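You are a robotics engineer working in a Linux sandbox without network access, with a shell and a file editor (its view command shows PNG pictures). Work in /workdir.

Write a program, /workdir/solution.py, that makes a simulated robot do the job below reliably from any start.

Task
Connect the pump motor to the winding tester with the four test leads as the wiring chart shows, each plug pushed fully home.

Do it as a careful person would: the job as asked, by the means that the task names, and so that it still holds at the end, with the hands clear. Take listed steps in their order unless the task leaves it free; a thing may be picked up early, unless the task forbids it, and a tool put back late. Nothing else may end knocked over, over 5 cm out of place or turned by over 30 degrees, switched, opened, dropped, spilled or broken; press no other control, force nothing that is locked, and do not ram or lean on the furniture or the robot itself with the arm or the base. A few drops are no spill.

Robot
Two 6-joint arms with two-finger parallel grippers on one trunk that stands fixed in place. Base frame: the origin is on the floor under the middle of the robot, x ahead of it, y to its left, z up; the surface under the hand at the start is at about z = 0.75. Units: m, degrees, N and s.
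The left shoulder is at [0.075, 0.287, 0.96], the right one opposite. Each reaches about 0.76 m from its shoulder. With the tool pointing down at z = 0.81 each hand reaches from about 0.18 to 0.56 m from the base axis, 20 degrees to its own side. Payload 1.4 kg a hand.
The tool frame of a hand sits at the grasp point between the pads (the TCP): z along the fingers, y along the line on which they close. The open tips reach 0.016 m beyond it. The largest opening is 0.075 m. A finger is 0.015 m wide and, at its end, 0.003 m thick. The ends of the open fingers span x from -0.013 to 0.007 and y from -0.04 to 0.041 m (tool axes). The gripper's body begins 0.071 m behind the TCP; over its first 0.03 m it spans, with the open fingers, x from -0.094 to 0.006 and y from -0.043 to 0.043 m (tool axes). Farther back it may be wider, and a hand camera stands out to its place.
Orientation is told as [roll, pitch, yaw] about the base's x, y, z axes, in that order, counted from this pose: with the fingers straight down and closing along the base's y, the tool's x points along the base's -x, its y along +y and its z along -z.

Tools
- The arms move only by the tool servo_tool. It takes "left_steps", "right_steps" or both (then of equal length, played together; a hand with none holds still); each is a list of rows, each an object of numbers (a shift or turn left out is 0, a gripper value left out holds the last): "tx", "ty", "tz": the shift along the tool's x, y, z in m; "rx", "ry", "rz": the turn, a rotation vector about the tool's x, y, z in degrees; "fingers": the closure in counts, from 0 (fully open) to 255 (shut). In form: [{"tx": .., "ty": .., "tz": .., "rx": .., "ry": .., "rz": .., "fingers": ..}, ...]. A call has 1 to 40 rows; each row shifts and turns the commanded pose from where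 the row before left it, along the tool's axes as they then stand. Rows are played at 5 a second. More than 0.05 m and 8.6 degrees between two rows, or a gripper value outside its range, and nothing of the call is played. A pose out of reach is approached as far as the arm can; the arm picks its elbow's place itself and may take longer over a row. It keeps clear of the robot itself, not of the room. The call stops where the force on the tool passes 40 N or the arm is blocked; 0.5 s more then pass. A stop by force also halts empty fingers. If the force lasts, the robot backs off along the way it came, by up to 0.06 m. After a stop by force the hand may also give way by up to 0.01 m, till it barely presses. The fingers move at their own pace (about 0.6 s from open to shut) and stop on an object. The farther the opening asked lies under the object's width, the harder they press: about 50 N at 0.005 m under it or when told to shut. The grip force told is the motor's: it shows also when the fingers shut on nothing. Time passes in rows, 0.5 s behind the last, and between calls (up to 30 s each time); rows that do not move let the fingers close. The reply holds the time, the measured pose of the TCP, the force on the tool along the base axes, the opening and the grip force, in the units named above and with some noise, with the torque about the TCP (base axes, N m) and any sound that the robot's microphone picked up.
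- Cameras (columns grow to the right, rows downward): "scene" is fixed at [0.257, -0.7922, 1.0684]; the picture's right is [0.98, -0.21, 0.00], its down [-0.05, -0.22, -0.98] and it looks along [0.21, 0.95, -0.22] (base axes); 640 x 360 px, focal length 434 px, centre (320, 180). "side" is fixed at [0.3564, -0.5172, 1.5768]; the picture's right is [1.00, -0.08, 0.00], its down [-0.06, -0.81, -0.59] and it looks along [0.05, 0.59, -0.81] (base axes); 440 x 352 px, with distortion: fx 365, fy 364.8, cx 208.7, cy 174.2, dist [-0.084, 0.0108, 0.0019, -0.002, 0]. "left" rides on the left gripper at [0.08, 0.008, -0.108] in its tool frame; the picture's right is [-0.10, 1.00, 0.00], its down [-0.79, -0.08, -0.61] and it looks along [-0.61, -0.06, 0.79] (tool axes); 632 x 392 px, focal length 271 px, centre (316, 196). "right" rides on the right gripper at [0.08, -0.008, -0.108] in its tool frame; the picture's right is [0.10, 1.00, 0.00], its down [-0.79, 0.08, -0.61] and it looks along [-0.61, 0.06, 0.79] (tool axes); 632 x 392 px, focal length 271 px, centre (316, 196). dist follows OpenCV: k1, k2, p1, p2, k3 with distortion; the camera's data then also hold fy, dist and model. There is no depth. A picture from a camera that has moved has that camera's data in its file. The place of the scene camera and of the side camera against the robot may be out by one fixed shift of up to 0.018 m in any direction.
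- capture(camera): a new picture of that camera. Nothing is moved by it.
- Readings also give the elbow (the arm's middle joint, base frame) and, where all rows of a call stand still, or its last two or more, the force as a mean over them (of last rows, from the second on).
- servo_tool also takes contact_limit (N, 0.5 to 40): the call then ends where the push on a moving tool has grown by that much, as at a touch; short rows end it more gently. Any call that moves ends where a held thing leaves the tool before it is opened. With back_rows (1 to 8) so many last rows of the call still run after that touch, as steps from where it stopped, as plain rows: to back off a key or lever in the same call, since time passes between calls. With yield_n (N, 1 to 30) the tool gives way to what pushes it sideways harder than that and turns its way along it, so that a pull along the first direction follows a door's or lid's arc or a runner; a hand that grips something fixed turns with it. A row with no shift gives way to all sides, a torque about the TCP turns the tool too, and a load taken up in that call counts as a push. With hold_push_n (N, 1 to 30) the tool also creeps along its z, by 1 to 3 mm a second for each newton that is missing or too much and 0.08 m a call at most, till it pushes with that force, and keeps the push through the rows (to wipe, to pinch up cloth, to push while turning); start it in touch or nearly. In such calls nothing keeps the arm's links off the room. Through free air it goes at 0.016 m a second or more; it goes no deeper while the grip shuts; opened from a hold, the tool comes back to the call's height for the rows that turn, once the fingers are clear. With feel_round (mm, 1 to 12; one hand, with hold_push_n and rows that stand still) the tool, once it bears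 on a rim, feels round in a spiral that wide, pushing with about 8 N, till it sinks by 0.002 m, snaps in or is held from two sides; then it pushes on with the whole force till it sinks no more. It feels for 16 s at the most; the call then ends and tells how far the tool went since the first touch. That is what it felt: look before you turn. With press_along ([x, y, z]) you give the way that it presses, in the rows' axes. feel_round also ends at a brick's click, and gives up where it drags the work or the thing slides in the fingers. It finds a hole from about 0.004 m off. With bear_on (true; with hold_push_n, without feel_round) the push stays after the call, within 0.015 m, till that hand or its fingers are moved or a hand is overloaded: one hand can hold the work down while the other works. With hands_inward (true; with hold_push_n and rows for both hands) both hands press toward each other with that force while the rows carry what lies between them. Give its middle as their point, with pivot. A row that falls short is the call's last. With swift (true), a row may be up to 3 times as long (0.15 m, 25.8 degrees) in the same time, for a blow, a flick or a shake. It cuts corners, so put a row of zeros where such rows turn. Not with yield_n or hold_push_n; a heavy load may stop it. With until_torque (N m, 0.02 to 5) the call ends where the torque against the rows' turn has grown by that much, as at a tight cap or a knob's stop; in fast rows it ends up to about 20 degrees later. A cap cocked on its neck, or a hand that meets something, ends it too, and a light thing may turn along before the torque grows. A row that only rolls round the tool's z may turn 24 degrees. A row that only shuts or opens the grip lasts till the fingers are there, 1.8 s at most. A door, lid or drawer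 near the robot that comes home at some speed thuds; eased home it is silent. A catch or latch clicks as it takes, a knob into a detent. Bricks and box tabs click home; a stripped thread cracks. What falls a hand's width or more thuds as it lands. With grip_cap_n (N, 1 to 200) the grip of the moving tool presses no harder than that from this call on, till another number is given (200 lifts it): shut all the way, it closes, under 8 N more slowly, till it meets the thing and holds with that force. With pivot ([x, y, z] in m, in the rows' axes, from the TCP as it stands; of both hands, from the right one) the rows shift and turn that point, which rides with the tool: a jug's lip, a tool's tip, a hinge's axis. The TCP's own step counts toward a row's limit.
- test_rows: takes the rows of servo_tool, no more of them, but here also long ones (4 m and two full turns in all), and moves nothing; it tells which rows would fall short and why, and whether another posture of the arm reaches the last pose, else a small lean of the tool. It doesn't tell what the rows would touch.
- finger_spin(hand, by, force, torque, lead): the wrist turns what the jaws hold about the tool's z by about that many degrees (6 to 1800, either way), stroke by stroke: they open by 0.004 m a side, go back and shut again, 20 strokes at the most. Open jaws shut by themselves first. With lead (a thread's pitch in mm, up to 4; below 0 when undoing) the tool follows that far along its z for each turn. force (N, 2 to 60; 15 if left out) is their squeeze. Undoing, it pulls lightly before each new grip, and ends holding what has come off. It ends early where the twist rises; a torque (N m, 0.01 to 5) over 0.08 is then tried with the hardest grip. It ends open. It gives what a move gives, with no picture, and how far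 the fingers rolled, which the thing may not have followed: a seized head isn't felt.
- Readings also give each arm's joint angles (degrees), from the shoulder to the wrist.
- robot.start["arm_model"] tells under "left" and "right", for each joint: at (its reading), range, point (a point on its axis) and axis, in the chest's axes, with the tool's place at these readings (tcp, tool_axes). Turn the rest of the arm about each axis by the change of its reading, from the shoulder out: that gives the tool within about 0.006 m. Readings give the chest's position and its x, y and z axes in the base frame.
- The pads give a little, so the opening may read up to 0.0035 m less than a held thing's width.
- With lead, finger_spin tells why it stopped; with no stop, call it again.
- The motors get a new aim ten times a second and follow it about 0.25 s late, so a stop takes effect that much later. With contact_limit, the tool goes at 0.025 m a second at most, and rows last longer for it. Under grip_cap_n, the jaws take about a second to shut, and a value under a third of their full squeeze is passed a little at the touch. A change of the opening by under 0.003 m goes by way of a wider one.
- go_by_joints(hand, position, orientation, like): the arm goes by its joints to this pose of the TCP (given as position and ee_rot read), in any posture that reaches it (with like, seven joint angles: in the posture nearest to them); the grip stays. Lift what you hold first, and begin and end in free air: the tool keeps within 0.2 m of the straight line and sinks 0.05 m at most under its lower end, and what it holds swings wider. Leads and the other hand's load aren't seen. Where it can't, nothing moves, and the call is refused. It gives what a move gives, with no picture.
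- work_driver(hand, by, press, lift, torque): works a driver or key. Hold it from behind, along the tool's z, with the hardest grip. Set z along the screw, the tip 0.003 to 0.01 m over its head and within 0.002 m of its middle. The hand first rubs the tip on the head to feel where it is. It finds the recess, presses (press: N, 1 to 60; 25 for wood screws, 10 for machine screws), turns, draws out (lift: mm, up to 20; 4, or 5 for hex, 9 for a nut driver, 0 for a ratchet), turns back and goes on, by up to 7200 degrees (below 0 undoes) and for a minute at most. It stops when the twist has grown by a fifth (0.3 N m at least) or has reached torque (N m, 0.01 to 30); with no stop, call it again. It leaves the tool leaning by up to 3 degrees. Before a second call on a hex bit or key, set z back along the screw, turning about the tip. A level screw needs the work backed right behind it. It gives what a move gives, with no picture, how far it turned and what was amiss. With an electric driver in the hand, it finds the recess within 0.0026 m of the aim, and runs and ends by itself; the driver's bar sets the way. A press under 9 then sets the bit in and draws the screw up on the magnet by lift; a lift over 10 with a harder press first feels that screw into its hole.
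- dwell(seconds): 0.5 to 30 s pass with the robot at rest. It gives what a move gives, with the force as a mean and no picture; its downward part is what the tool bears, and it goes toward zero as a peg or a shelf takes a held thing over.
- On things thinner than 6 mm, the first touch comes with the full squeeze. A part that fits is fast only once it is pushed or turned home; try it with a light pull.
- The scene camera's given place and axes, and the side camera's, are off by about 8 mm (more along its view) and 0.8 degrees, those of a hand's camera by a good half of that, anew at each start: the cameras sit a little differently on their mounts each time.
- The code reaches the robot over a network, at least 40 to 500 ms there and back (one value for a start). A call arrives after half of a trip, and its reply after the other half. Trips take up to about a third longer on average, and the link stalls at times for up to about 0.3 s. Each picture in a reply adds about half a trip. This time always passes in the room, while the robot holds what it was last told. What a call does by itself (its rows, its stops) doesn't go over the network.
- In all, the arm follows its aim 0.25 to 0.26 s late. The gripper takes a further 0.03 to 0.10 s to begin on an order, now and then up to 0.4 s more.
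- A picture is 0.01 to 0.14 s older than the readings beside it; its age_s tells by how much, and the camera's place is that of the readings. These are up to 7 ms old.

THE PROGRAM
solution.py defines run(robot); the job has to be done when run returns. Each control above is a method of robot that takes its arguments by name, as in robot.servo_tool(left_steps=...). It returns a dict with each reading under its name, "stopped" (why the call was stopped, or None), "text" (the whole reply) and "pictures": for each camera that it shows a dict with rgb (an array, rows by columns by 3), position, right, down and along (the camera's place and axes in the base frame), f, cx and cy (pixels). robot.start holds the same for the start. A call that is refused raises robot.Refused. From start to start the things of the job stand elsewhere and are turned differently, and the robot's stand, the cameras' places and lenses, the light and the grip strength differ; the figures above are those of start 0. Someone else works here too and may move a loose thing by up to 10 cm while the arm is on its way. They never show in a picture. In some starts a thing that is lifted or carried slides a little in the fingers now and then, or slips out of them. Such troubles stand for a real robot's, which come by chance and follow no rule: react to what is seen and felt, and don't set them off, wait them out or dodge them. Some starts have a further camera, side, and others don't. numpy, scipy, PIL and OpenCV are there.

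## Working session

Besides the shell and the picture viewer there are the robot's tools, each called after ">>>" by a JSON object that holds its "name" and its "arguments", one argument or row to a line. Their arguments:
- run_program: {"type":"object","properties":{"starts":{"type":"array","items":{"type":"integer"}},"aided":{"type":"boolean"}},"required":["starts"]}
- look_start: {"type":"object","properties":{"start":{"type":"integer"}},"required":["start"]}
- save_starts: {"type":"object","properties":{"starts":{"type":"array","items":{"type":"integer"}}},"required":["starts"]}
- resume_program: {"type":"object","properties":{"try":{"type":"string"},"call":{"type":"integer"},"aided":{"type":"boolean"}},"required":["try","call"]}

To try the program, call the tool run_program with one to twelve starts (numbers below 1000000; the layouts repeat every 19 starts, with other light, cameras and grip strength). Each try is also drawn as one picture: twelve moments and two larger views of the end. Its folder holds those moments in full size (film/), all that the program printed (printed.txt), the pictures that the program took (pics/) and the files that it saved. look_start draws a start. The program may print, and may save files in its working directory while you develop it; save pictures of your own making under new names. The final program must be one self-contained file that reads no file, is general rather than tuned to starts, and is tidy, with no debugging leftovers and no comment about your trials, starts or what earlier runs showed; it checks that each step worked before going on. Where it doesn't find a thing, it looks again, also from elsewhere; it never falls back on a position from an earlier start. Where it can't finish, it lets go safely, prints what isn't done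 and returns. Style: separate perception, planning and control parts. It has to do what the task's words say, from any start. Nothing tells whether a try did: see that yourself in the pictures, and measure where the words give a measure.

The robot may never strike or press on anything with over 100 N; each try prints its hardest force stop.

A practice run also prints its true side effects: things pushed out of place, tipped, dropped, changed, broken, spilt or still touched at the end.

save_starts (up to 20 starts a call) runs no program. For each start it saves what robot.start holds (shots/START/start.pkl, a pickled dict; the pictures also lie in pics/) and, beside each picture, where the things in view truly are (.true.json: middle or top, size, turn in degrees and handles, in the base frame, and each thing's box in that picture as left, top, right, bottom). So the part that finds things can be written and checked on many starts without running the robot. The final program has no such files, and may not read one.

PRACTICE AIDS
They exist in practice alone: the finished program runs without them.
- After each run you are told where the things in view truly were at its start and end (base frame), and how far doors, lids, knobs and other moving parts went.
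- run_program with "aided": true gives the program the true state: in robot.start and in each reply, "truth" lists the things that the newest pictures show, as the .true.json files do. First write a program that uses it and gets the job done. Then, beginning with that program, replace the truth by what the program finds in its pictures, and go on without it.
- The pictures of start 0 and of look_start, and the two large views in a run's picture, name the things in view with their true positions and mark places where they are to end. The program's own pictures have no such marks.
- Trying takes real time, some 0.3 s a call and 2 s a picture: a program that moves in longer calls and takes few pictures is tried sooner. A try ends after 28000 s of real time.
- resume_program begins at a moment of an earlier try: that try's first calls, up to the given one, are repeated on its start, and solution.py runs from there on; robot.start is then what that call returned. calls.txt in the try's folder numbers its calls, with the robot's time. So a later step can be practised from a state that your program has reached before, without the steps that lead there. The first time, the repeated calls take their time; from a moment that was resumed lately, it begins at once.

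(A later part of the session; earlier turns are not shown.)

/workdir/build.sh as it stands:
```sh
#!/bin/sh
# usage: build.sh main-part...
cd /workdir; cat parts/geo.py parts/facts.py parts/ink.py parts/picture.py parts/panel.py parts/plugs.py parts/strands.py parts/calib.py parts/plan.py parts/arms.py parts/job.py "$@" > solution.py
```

```bash
cd /workdir && cat final.py && sed -n 1,520p solution.py
```

```text
import re,subprocess,ast
subprocess.run(['./build.sh'])
out=[l for l in open('solution.py') if not re.match(r'\s*(trace|overlay)\(',l) and not l.rstrip().endswith('# debug')]
s=''.join(out); ast.parse(s); open('solution.py','w').write(s)
tree=ast.parse(s)
# unused names
import collections
words=collections.Counter(re.findall(r'[A-Za-z_]\w*',s))
for n in ast.walk(tree):
    if isinstance(n,(ast.FunctionDef,ast.ClassDef)) and words[n.name]<2: print('unused def',n.name)
    if isinstance(n,(ast.Import,ast.ImportFrom)):
        for a in n.names:
            if words[a.asname or a.name]<2: print('unused import',a.name)
    if isinstance(n,ast.FunctionDef):
        loads={m.id for m in ast.walk(n) if isinstance(m,ast.Name) and isinstance(m.ctx,ast.Load)}
        for m in ast.walk(n):
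            if isinstance(m,ast.Name) and isinstance(m.ctx,ast.Store) and m.id not in loads and m.id!='_': print('unused local',n.name,m.id)
        for a in n.args.args:
            if a.arg not in loads and a.arg!='self': print('unused arg',n.name,a.arg)
    if isinstance(n,ast.Attribute) and isinstance(n.ctx,ast.Store) and words[n.attr]<2: print('unused attr',n.attr)
for w,c in words.items():
    if w.isupper() and len(w)>3 and c<2 and re.search(r'\b%s\b[^\n]*= '%w,s): print('unused const',w)
print(len(out),'lines; longest',sorted(((len(l.rstrip()),i+1) for i,l in enumerate(out)),reverse=True)[:12])
"""Connects the pump motor to the winding tester with the four test leads.

The hands' cameras find the two socket plates, and the arms are calibrated on them. Then each plug is
picked up, brought over its socket while the other hand's camera watches, and pushed in until it is heard
to snap and seen to be home. A step that fails is given up safely and planned anew from a fresh look.
"""

import base64
import contextlib
import itertools
import zlib
from collections import Counter, namedtuple

import cv2
import numpy as np
from scipy import ndimage
from scipy.spatial import cKDTree
from scipy.spatial.transform import Rotation

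# ======================================================================================
# Geometry
# ======================================================================================

X, Y, Z = np.eye(3)
HANDS = ("left", "right")
SIDE = {"left": 1, "right": -1}
OTHER = {"left": "right", "right": "left"}


def unit(v):
    v = np.asarray(v, float)
    return v / (np.linalg.norm(v, axis=-1, keepdims=True) + 1e-15)


def turn(axis, degrees):
    """Rotation matrices about an axis; both arguments broadcast."""
    vec = np.asarray(axis, float) * np.radians(np.asarray(degrees, float))[..., None]
    return Rotation.from_rotvec(vec.reshape(-1, 3)).as_matrix().reshape(vec.shape + (3,))


def frame(rot, pos):
    """Homogeneous transforms from rotations and positions; both broadcast."""
    rot, pos = np.asarray(rot, float), np.asarray(pos, float)
    out = np.zeros(np.broadcast_shapes(rot.shape[:-2], pos.shape[:-1]) + (4, 4))
    out[..., :3, :3], out[..., :3, 3], out[..., 3, 3] = rot, pos, 1.0
    return out


def twist(v):
    """The transform of a shift (m) and a rotation vector (rad), six numbers in all."""
    v = np.asarray(v, float)
    return frame(Rotation.from_rotvec(v[..., 3:]).as_matrix(), v[..., :3])


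def untwist(pose):
    return np.concatenate([pose[..., :3, 3], Rotation.from_matrix(pose[..., :3, :3]).as_rotvec()], -1)


def inverse(pose):
    rot = np.swapaxes(pose[..., :3, :3], -1, -2)
    return frame(rot, -np.einsum("...ij,...j->...i", rot, pose[..., :3, 3]))


def apply(pose, points):
    return np.asarray(points, float) @ np.swapaxes(pose[..., :3, :3], -1, -2) + (
        pose[:3, 3] if pose.ndim == 2 else pose[..., None, :3, 3])


def shifted(pose, shift):
    return frame(pose[..., :3, :3], pose[..., :3, 3] + shift)


def heading(degrees):
    a = np.radians(degrees)
    return np.stack([np.cos(a), np.sin(a), np.zeros_like(a)], -1)


def azimuth(v):
    return np.degrees(np.arctan2(v[..., 1], v[..., 0]))


def wrap(degrees):
    return (degrees + 180.0) % 360.0 - 180.0


def angle_between(a, b):
    return np.degrees(np.arccos(np.clip(np.sum(unit(a) * unit(b), -1), -1, 1)))


def hand_rotation(toward, tilt, lean=0.0):
    """Fingers down with the camera on the side `toward` (an azimuth), then the fingers
    tilted that way by `tilt` and leant sideways about that direction by `lean`."""
    return turn(Z, toward) @ turn(X, lean) @ turn(Y, -np.asarray(tilt, float)) @ np.diag([1.0, -1, -1])


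def box_corners(low, high):
    return np.array(list(itertools.product(*zip(low, high))))


def robust_fit(misses, start, steps, rounds=6):
    """Gauss-Newton on `misses(x)`, which gives the misses and a weight for each."""
    x = np.array(start, float)
    for _ in range(rounds):
        miss, weight = misses(x)
        slopes = np.array([misses(x + steps * e)[0] - miss for e in np.eye(len(x))])
        x -= steps * np.linalg.solve(slopes * weight @ slopes.T + 1e-12 * np.eye(len(x)), slopes @ (weight * miss))
    return x


def straight_line(start, goal, step, max_turn=8.0):
    """Evenly spaced poses after `start` up to `goal`."""
    spin = Rotation.from_matrix(start[:3, :3].T @ goal[:3, :3]).as_rotvec()
    shift = goal[:3, 3] - start[:3, 3]
    count = int(np.ceil(max(np.linalg.norm(shift) / step, np.degrees(np.linalg.norm(spin)) / max_turn, 1)))
    share = np.arange(1, count + 1)[:, None] / count
    return frame(start[:3, :3] @ Rotation.from_rotvec(share * spin).as_matrix(), start[:3, 3] + share * shift)


class Kinematics:
    """Forward and closed-form inverse kinematics of one arm; joint angles in degrees."""

    JOINTS = [0, 1, 3, 4, 5, 6]
    STRAIGHT_UP = np.array([0.0, 0, 0, 0, 90, 0])

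    def __init__(self, model, chest, side):
        self.side = side
        self.at = np.array(model["at"])[self.JOINTS]
        self.low, self.high = np.array(model["range"])[self.JOINTS].T
        self.points = np.array(model["point"])[self.JOINTS] + chest
        self.axes = unit(np.array(model["axis"])[self.JOINTS])
        self.tool = frame(Rotation.from_matrix(np.array(model["tool_axes"]).T).as_matrix(),
                          np.array(model["tcp"]) + chest)
        tool, p, _ = self.chain(self.STRAIGHT_UP)
        self.shoulder = np.array([p[0, 0], p[0, 1], p[1, 2]])
        self.shoulder_offset = p[1, 0] - p[0, 0]
        self.upper = p[2, 2] - p[1, 2]
        self.fore = np.linalg.norm(p[3] - p[2])
        self.fore_angle = np.arctan2(p[2, 0] - p[3, 0], p[3, 2] - p[2, 2])
        self.wrist = p[4, 2] - p[3, 2]
        self.wrist_in_tool = np.array([p[5, 0] - tool[0, 3], 0.0, p[4, 2] - tool[2, 3]])

    def chain(self, q):
        """The tool's pose, a point on each joint's axis and these axes."""
        q = np.asarray(q, float)
        pose, points, axes = np.eye(4), [], []
        for i, (point, axis) in enumerate(zip(self.points, self.axes)):
            rot = turn(axis, q[..., i] - self.at[i])
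            pose = pose @ frame(rot, point - rot @ point)
            points.append(pose[..., :3, :3] @ point + pose[..., :3, 3])
            axes.append(pose[..., :3, :3] @ axis)
        return pose @ self.tool, np.stack(points, -2), np.stack(axes, -2)

    def forward(self, q):
        return self.chain(q)[0]

    def levers(self, q):
        """The lever of the hand's weight about each joint."""
        tool, points, axes = self.chain(q)
        return np.sum(axes * np.cross(apply(tool, [[-0.04, 0.0, -0.10]]) - points, -Z), -1)

    def solve(self, pose):
        """Joint angles for tool poses and their least distance from a limit (negative: out of reach)."""
        d = pose[..., :3, :3] @ self.wrist_in_tool + pose[..., :3, 3] - self.shoulder
        yaw = azimuth(d)
        rot = turn(Z, -yaw) @ pose[..., :3, :3]
        sideways = np.degrees(np.arcsin(np.clip(rot[..., 1, 2], -1, 1)))
        pitch = np.arctan2(rot[..., 0, 2], rot[..., 2, 2])
        rest = turn(X, sideways) @ turn(Y, -np.degrees(pitch)) @ rot
        roll = np.degrees(np.arctan2(rest[..., 1, 0], rest[..., 0, 0]))
        out = np.hypot(d[..., 0], d[..., 1]) - self.shoulder_offset - self.wrist * np.sin(pitch)
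        up = d[..., 2] - self.wrist * np.cos(pitch)
        cosine = (out ** 2 + up ** 2 - self.upper ** 2 - self.fore ** 2) / (2 * self.upper * self.fore)
        bend = np.arccos(np.clip(cosine, -1, 1))
        lift = np.arctan2(out, up) - np.arctan2(self.fore * np.sin(bend), self.upper + self.fore * np.cos(bend))
        elbow = bend + self.fore_angle
        q = np.stack([-self.side * yaw, np.degrees(lift), np.degrees(elbow), wrap(np.degrees(pitch - lift - elbow)),
                      90.0 + self.side * sideways, -self.side * roll], -1)
        margin = np.minimum(self.margin(q), np.degrees(bend) - 15.0)
        return q, np.where(np.abs(cosine) <= 1, margin, -90.0)

    def margin(self, q):
        return np.minimum(q - self.low, self.high - q).min(-1)


# ======================================================================================
# The job and the things it is done with
# ======================================================================================

TABLE = 0.75
BENCH = np.array([[0.18, -0.75], [0.62, 0.75]])  # the corners (x, y) between which loose leads are looked for
SOCKETS = {"motor": ("Z2", "PE", "U1", "U2"), "tester": ("MAIN", "AUX", "COM", "EARTH")}
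SOCKET_Y = (0.06, 0.02, -0.02, -0.06)
WIRING = {"red": {"motor": "U1", "tester": "MAIN"}, "blue": {"motor": "Z2", "tester": "AUX"},
          "yellow": {"motor": "U2", "tester": "COM"}, "green": {"motor": "PE", "tester": "EARTH"}}
HUES = {"red": (340, 375), "yellow": (36, 62), "green": (115, 168), "blue": (212, 245)}
PLATE_HEIGHT = {"motor": 0.0478, "tester": 0.054}
SEAT = 0.0006  # from a plate to the face of a plug that is home
PROUD = 0.0013  # a plug that stands higher than that is not home

# A plug's frame lies in the middle of its body's front face, with z along the pin.
PIN, BODY, RELIEF = 0.013, 0.033, 0.010
LYING = TABLE + 0.0065

# Sections of a finger in the tool's frame: z, back x, front x, thickness.
FINGER = np.array([[0.0165, -0.003, 0.006, 0.003], [0.010, -0.013, 0.006, 0.004], [-0.013, -0.031, 0.006, 0.0065],
                   [-0.050, -0.060, 0.008, 0.022], [-0.071, -0.094, 0.008, 0.022]])
FINGERTIP = np.array([0.0058, 0.0015, 0.016])
FULL_GAP = 0.075
PAD_END = np.array([[x, y, 0.016] for x in (-0.013, 0.0065) for y in (-0.017, 0.017)])


def finger_sections(gap):
    """The corners of both fingers' sections, indexed by finger, section and corner."""
    return np.array([[[[x, side * (gap / 2 + y), z] for x in (back, front) for y in (0, thickness)]
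                      for z, back, front, thickness in FINGER] for side in (-1, 1)])


def hand_hulls(gap):
    """Convex pieces of a gripper in the tool's frame."""
    pieces = [finger[part].reshape(-1, 3) for finger in finger_sections(gap) for part in (np.s_[:3], np.s_[2:])]
    return pieces + [box_corners((-0.094, -0.05, -0.10), (0.008, 0.05, -0.062))]


# Boxes (low and high corner) in the frame of each device's plate, and in the base frame.
DEVICE_BOXES = {
    "motor": [((-0.041, -0.09, -0.1), (0.024, 0.09, 0.0)), ((-0.068, -0.112, -0.1), (0.1, 0.112, -0.041)),
              ((0.026, -0.105, -0.1), (0.095, 0.1, 0.03))],
    "tester": [((-0.046, -0.096, -0.1), (0.068, 0.096, 0.0)), ((-0.04, -0.115, -0.1), (0.06, 0.115, -0.047)),
               ((0.028, -0.096, -0.1), (0.068, 0.096, 0.038))]}
CHART_BOX = ((0.1, -1.0, -0.1), (1.0, 1.0, 0.4))
STAND_BOX = ((-0.3, -0.5, 0.0), (0.165, 0.5, 0.865))
LETTERING = {
    "motor": (
        "eNrF00F2hCAMAND4WGTpEegxupj3uNi8QW9Gb8IR6I4Fz5QkwGh1Ztm6Mco3AYIA/3IRBcwcWEoTEYfzMiUo/A4XiIajOhLtpqx0FkyS"
        "wfqBSTM15kkZ7RgOZmnpbFG2PovawRwFyRI3K2zxq0xSmCs98hglDGUOwuzXk90GezS25sbmHfu89+huhFlIeGYfg92Uubo9ynDHYDBQ"
        "9uDpnbKdWOGnd0yWMGUW75jUqneenm4IUTozy8zUAS8s+PWSOa7FlbdnTy+Y1yaAnoaXTJMs0M9bmc5LMGkqjc2xH8srZnJrgg3Ndxb2"
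        "DFNrgizlwExnNZp7E2TbXjLZe8iS8MgiDoZJkvBIGUymAciFhGHEKEnqOqbtVzYsLuhuYbaNEX0ThcaIir4LTn4ejuo/1Vk8sHoDZTVa"
        "pDNXDPzWGNAGO3YsCrYeC+kuuAxeo7+/fgAIVToY"),
    "tester": (
        "eNrt1DFO7DAQBuCx/CQ3yHOBEF9jkcLmKhxhJZpFrISpKHMBjkLhiPZJ7woTUVA+0xnJiplJNssigTgAuIrkL8545lcAftdXy3kLTaPo"
        "W+agqTWzNugMSR+9gH6nyCAE2WTmND+ViAXyR5Z1RPS0Z2gCqJJcF7I5ZiHrhBgO7M6DDru1JmGYjSpdps0RuyFm5h+ACSu+ycT+4m35"
        "nyZmmBGzK2G6MPOwVTQigQXsh4GYDdk0M9tEZmqcGcSZub5fWIUYmcWJZa4XPjCiGJlhhXazMDiw4rg2OO2fAnGDLrOt0a6Y0fb9tATx"
        "uWKWzofimdnrh5pZQ6BmNh7YvZzWCnuNtm3ciJY/oF6T3HRcPvqUpLb25dlzbbatXJmYLvmoIQu7eXm85ZvuGS7MdH7ft5ltrh57YeuK"
        "2zYx2iHsZFjGS54GbhL6eNYHYXW1Mp3lwZiw5rjI6KeZhollOvMhXFww2+rOcmiMrzEkCZKKkhBhh2VPmN3NzJkS15IyyZsn+jTH6FEX"
        "alSUrHBfvmCG+1XCCnjzzw/+I7wBWd0LQg=="),
}


# ======================================================================================
# Perception
# ======================================================================================

def blur(image, sigma):
    return cv2.GaussianBlur(image, (0, 0), sigma).reshape(image.shape)


def grow(mask, radius):
    size = 2 * int(round(radius)) + 1
    return cv2.dilate(mask.astype(np.uint8), cv2.getStructuringElement(cv2.MORPH_ELLIPSE, (size, size))) > 0


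def camera_pose(data):
    axes = np.array([data["right"], data["down"], data["along"]], float).T
    return frame(Rotation.from_matrix(axes).as_matrix(), data["position"])


class Picture:
    """A pinhole picture with the best known pose of its camera."""

    def __init__(self, data, pose):
        self.rgb = np.asarray(data["rgb"], np.float32)
        self.pose = pose
        self.f = float(data["f"])
        self.centre = np.array([data["cx"], data["cy"]]) - 0.5
        self.size = np.array(self.rgb.shape[1::-1])
        self.free = np.ones(self.rgb.shape[:2], bool)
        hue, self.saturation, self.value = cv2.split(cv2.cvtColor(blur(self.rgb, 0.7) / 255, cv2.COLOR_RGB2HSV))
        self.tints = {colour: (self.saturation > 0.08) & ((hue - low) % 360 < high - low)
                      for colour, (low, high) in HUES.items()}
        self.masks = {colour: tint & (self.saturation > 0.42) & (self.value > 0.08) for colour, tint in self.tints.items()}
        self.masks["blue"] &= ~grow(self.masks["red"], 2)

    def pixels(self, in_camera):
        return in_camera[..., :2] / np.maximum(in_camera[..., 2:], 1e-3) * self.f + self.centre

    def project(self, points):
        return self.pixels((np.asarray(points) - self.pose[:3, 3]) @ self.pose[:3, :3])

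    def rays(self, pixels):
        """Directions in the camera's frame, of unit depth."""
        flat = (np.asarray(pixels, float) - self.centre) / self.f
        return np.concatenate([flat, np.ones(flat.shape[:-1] + (1,))], -1)

    def on_level(self, pixels, height):
        rays = self.rays(pixels) @ self.pose[:3, :3].T
        return self.pose[:3, 3] + rays * (height - self.pose[2, 3]) / np.minimum(rays[..., 2:], -1e-3)

    def pixels_per_metre(self, point):
        return self.f / max((point - self.pose[:3, 3]) @ self.pose[:3, 2], 0.02)

    def sample(self, image, points):
        """The image's values at a grid of points; 0 outside the picture."""
        uv = self.project(points).astype(np.float32)
        return cv2.remap(image.astype(np.float32), uv[..., 0], uv[..., 1], cv2.INTER_LINEAR)

    def silhouette(self, hulls):
        mask = np.zeros(self.free.shape, np.uint8)
        for points in hulls:
            if ((points - self.pose[:3, 3]) @ self.pose[:3, 2]).max() > 0.02:
                corners = np.int32(np.clip(self.project(points), -8000, 8000) * 8)
                cv2.fillConvexPoly(mask, cv2.convexHull(corners), 1, shift=3)
        return mask > 0

    def cover(self, hulls, margin):
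        """Marks what these convex things may hide."""
        self.free &= ~grow(self.silhouette(hulls), margin)

    def anchor(self, known, in_camera, information):
        """Corrects the camera's pose by a thing of known pose that was measured in the picture."""
        expected = inverse(self.pose) @ known
        prior = np.diag(1 / np.array([0.003, 0.003, 0.003, 0.01, 0.01, 0.01]) ** 2)
        change = np.linalg.solve(information + prior, information @ untwist(inverse(expected) @ in_camera))
        self.pose = known @ inverse(expected @ twist(change))


def find_fingertips(pictures, mount):
    """The open fingers' tips, as points of the tool's frame and rays of its camera. The fingers are
    the grey shapes that stay in place while the background changes."""
    picture = pictures[0]
    vivid = np.minimum(np.max([p.saturation * p.value / (p.value + 0.04) for p in pictures], 0), 0.45)
    found = []
    for side, sections in zip((-1, 1), finger_sections(FULL_GAP)):
        tip = (FINGERTIP + [0, FULL_GAP / 2, 0]) * [1, side, 1]
        expected = picture.pixels(apply(inverse(mount), tip))
        corners = picture.pixels(apply(inverse(mount), sections[:3].reshape(-1, 3))) - expected + [16, 10]
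        wedge = np.zeros((36, 33), np.uint8)
        cv2.fillConvexPoly(wedge, cv2.convexHull(np.int32(corners * 8)), 255, cv2.LINE_AA, 3)
        left, top = np.maximum(expected - [56, 50], 0).astype(int)
        score = cv2.matchTemplate(vivid[top:top + 116, left:left + 113], -wedge.astype(np.float32), cv2.TM_CCOEFF_NORMED)
        score = cv2.resize(score, None, fx=5, fy=5, interpolation=cv2.INTER_CUBIC)
        if score.max() < 0.75:
            return None
        at = (np.array(np.unravel_index(score.argmax(), score.shape))[::-1] - 2) / 5
        found.append((tip, picture.rays(at + [left + 16, top + 10])))
    return tuple(map(np.array, zip(*found)))


class Panel:
    """The printed socket plate of a device. Its frame lies in the middle of the row of sockets,
    x away from the robot, y to the left, z up."""

    CELL = 0.0005
    NEAR, FAR, HALF_WIDTH, BORDER = -0.040, 0.022, 0.088, 0.008
    DEPTH_SCALE = {"motor": 0.993, "tester": 0.985}

    def __init__(self, name):
        self.name = name
        x = np.arange(self.FAR + self.BORDER - self.CELL / 2, self.NEAR - self.BORDER, -self.CELL)[:, None]
        y = np.arange(self.HALF_WIDTH + self.BORDER - self.CELL / 2, -self.HALF_WIDTH - self.BORDER, -self.CELL)[None]
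        self.from_cells = np.array([[0, -self.CELL, x[0, 0]], [-self.CELL, 0, y[0, 0]], [0, 0, 1]])
        self.from_cells[0] *= self.DEPTH_SCALE[name]
        beyond = np.maximum(np.maximum(x - self.FAR, self.NEAR - x), np.abs(y) - self.HALF_WIDTH)
        ink = np.zeros(beyond.shape, np.float32)
        bits = np.unpackbits(np.frombuffer(zlib.decompress(base64.b64decode(LETTERING[name])), np.uint8))
        ink[98:132, 36:348] = bits.reshape(34, 312)
        for socket_y in SOCKET_Y:
            ink += 0.7 * np.clip((0.0023 - np.hypot(x, y - socket_y)) / self.CELL + 0.5, 0, 1)
        trusted = beyond < 0.004
        if name == "motor":
            trusted &= x < self.FAR - 0.003
        else:
            trusted &= x > self.NEAR + 0.002
        self.layers = np.dstack([ink, beyond > 0, trusted]).astype(np.float32)

    def search(self, picture, guess, reach, turns):
        """Slides the lettering over the picture, within `reach` of the guessed pose and at the given
        turns from it. Returns the best pose and its correlation."""
        cell = 0.0015
        template = blur(cv2.resize(self.layers[22:-20, 27:-27, 0], None, fx=1 / 3, fy=1 / 3,
                                   interpolation=cv2.INTER_AREA), 0.8)
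        middle = self.from_cells @ [26.5 + 1.5 * template.shape[1], 21.5 + 1.5 * template.shape[0], 1]
        pad = np.ceil(np.asarray(reach) / cell).astype(int)
        rows, cols = template.shape + 2 * pad
        x, y = np.meshgrid((rows - 1) / 2 - np.arange(rows), (cols - 1) / 2 - np.arange(cols), indexing="ij")
        grid = np.dstack([x * cell + middle[0], y * cell + middle[1], np.zeros_like(x)])
        grey = picture.rgb.min(2)
        best = (guess, 0.0)
        for degrees in turns:
            pose = guess @ frame(turn(Z, degrees), np.zeros(3))
            flat = picture.sample(grey, apply(pose, grid))
            paper = cv2.morphologyEx(flat, cv2.MORPH_CLOSE, np.ones((5, 5), np.uint8))
            ink = blur((paper - flat) / (paper + 60.0), 0.6)
            ink[::2, ::2] += 0.02
            score = cv2.matchTemplate(ink, template, cv2.TM_CCOEFF_NORMED)
            at = np.unravel_index(score.argmax(), score.shape)
            if score[at] > best[1]:
                best = (pose @ frame(np.eye(3), np.r_[(pad - at) * cell, 0.0]), float(score[at]))
        return best

    def render(self, picture, in_camera, origin, size):
        """The plate's layers as a window of the picture would show them."""
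        centre = (picture.centre - origin) * 2 + 0.5
        lens = np.array([[2 * picture.f, 0, centre[0]], [0, 2 * picture.f, centre[1]], [0, 0, 1]])
        warp = lens @ in_camera[:3, [0, 1, 3]] @ self.from_cells
        smooth = blur(self.layers, max(0.25 * np.linalg.norm(in_camera[:3, 3]) / picture.f / self.CELL, 0.4))
        fine = cv2.warpPerspective(smooth, warp, tuple(int(n) for n in 2 * size))
        return cv2.resize(fine, tuple(int(n) for n in size), interpolation=cv2.INTER_AREA)

    def slide(self, picture, pose, origin, marks, reach):
        """Turns the plate about the camera, by up to `reach` pixels, until its lettering covers the dark
        marks in a window of the picture."""
        ink = self.render(picture, pose, origin, np.array(marks.shape[::-1]))[..., 0]
        score = cv2.matchTemplate(np.pad(blur(marks, 0.8), reach), blur(ink, 0.8) - blur(ink, 4.0), cv2.TM_CCORR)
        shift = np.array(np.unravel_index(score.argmax(), score.shape))[::-1] - reach
        middle = origin + np.array(ndimage.center_of_mass(ink + 1e-6))[::-1]
        return twist(np.r_[np.zeros(3), np.cross(*unit(picture.rays([middle, middle + shift])))]) @ pose

    def align(self, picture, guess):
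        """Refines the plate's pose by comparing its rendering with the picture.
        Returns the pose in the camera's frame, its information matrix and the correlation, or None."""
        pose = start = inverse(picture.pose) @ guess
        outline = np.array([[x, y, 0] for x in (self.NEAR - 0.01, self.FAR + 0.01) for y in (-0.1, 0.1)])
        corners = picture.pixels(apply(pose, outline))
        origin = np.clip(corners.min(0) - 10, 0, picture.size).astype(int)
        end = np.clip(corners.max(0) + 10, 0, picture.size).astype(int)
        if (end - origin).min() < 24:
            return None
        window = np.s_[origin[1]:end[1], origin[0]:end[0]]
        rgb, per_mm = picture.rgb[window], 0.001 * picture.f / np.linalg.norm(pose[:3, 3])
        rays = picture.rays(np.dstack(np.meshgrid(np.arange(origin[0], end[0]), np.arange(origin[1], end[1]))))
        stroke = np.ones((2 * int(2.5 * per_mm) + 3,) * 2, np.uint8)
        paper = cv2.morphologyEx(blur(rgb.min(2), 0.7), cv2.MORPH_CLOSE, stroke)
        coloured = blur(rgb.min(2), 0.7) < 0.5 * blur(rgb.max(2), 0.7) - 8
        marks = (paper - blur(rgb.min(2), 0.7)) / (paper + 60.0) * (picture.free[window] & ~grow(coloured, 2))
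        pose = self.slide(picture, pose, origin, marks, int(3 + 8 * per_mm))
        steepness = np.clip(-2 * unit(pose[:3, 3]) @ pose[:3, 2], 0.4, 1.0)
        for sigma in (1.8 * per_mm * steepness, 1.0 * per_mm * steepness, 0.7, 0.7):
            layers = self.render(picture, pose, origin, end - origin)
            trusted = (layers[..., 2] > 0.5) & picture.free[window]
            inner = trusted & ~grow(layers[..., 1] > 0.2, sigma + 1.5)
            if inner.sum() < 300:
                return None
            hidden = inner & ((paper < 0.55 * np.percentile(paper[inner], 75)) | coloured)
            use = trusted & ~grow(hidden, 1.5 + 2 * per_mm) & ~(grow(hidden, 2 + 7 * per_mm) & ~inner)
            if (use & inner).sum() < 300:
                return None
            weight = use.astype(np.float32)[..., None]

            def local(image, width):
                return blur(image * weight, width) / (blur(weight, width) + 1e-4)

            wide = 5.0 * per_mm + sigma
            light = local(rgb.mean(2, keepdims=True), wide) + 10.0
            seen = ((local(rgb, sigma) - local(rgb, wide)) / light)[use]
            for _ in range(3):
                model = blur(self.render(picture, pose, origin, end - origin)[..., :2], 0.7)
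                slope_v, slope_u = np.gradient(model, axis=(0, 1))
                flow = self.flow(picture, pose, rays)
                stack = np.concatenate([model[..., None], slope_u[..., None] * flow[..., None, 0, :]
                                        + slope_v[..., None] * flow[..., None, 1, :]], -1)
                stack = stack.reshape(stack.shape[:2] + (14,)).astype(np.float32)
                stack = (local(stack, sigma) - local(stack, wide))[use].reshape(-1, 2, 7).astype(float)
                paints = np.linalg.lstsq(stack[..., 0], seen, rcond=None)[0]
                fitted = stack[..., 0] @ paints
                miss = seen - fitted
                spread = np.zeros(use.shape, np.float32)
                spread[use] = (miss ** 2).mean(1)
                spread = local(spread[..., None], 2.0 * per_mm)[use][:, 0]
                trust = 1.0 / (spread + 2.0 * np.median(spread) + 1e-5)
                jacobian = -np.einsum("nlk,lc->nck", stack[..., 1:], paints)
                weighted = jacobian * trust[:, None, None] / (30.0 * max(sigma, 1.0) ** 2)
                information = np.einsum("nck,ncj->kj", weighted, jacobian)
                prior = np.diag(1.0 / np.array([0.02, 0.02, 0.02, 0.06, 0.06, 0.06]) ** 2)
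                pull = np.einsum("nck,nc->k", weighted, miss) - prior @ untwist(inverse(start) @ pose)
                pose = pose @ twist(np.linalg.solve(information + prior, pull))
        ink, rim = stack[inner[use], :, 0].T
        shade = seen[inner[use]].mean(1)
        ink, shade = (v - rim * (rim @ v) / (rim @ rim + 1e-9) for v in (ink, shade))
        return (pose, information, -np.corrcoef(shade, ink)[0, 1]) if ink.std() > 0.02 else None

    @staticmethod
    def flow(picture, pose, rays):
        """How the plate's image moves (pixels) at each ray with a small twist of the plate."""
        depth = pose[:3, 3] @ pose[:3, 2] / np.minimum(rays @ pose[:3, 2], -0.02)
        points = (rays * depth[..., None] - pose[:3, 3]) @ pose[:3, :3]
        rows = (np.eye(3)[:2] - rays[..., :2, None] * Z) * (picture.f / depth)[..., None, None] @ pose[:3, :3]
        return np.concatenate([rows, np.cross(points[..., None, :], rows)], -1)


def prism(radius, sides, front, back):
    ring = heading(np.arange(sides) * 360.0 / sides) * radius
    return np.vstack([ring + Z * front, ring + Z * back])


PLUG_HULLS = [prism(0.0075, 6, 0.0, -BODY), prism(0.004, 8, -BODY, -BODY - RELIEF)]

# How far a plug may be from a guess, along and about its axes through a pivot behind its face;
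# how much of its length is matched; and the largest miss that counts at first.
Freedom = namedtuple("Freedom", "spread pivot length gate")
LOOSE = Freedom([0.01, 0.0015, 0.01, 0.04, 0.3, 0.15], BODY / 2, BODY + RELIEF, 0.008)
PROPPED = Freedom([0.004, 0.004, 0.004, 0.3, 0.3, 0.15], BODY / 2, BODY + RELIEF, 0.008)
HELD = Freedom([0.001, 0.003, 0.003, 0.02, 0.015, 0.02], 0.026, 0.018, 0.003)
STANDING = Freedom([0.0008, 0.0008, 0.006, 0.05, 0.05, 0.3], BODY / 2, BODY + RELIEF, 0.006)


def lying_plug(face, degrees):
    """The pose of a plug that lies on one of its flats with its pin pointing this way; its y is up."""
    along = heading(degrees)
    return frame(np.stack([np.cross(Z, along), Z + 0 * along, along], -1), face)


def standing_plug(face, toward):
    """The pose of a plug with its pin down, as fingers that point `toward` hold it."""
    return frame(np.array([np.cross(heading(toward), Z), -heading(toward), -Z]).T, face)


def between_fingers(in_hand):
    """A plug's pose in the tool's frame, rolled about its pin so that its x lies the way the fingers close."""
    pin = in_hand[:3, 2]
    up = unit(np.cross(pin, Y * np.sign(in_hand[1, 0])))
```

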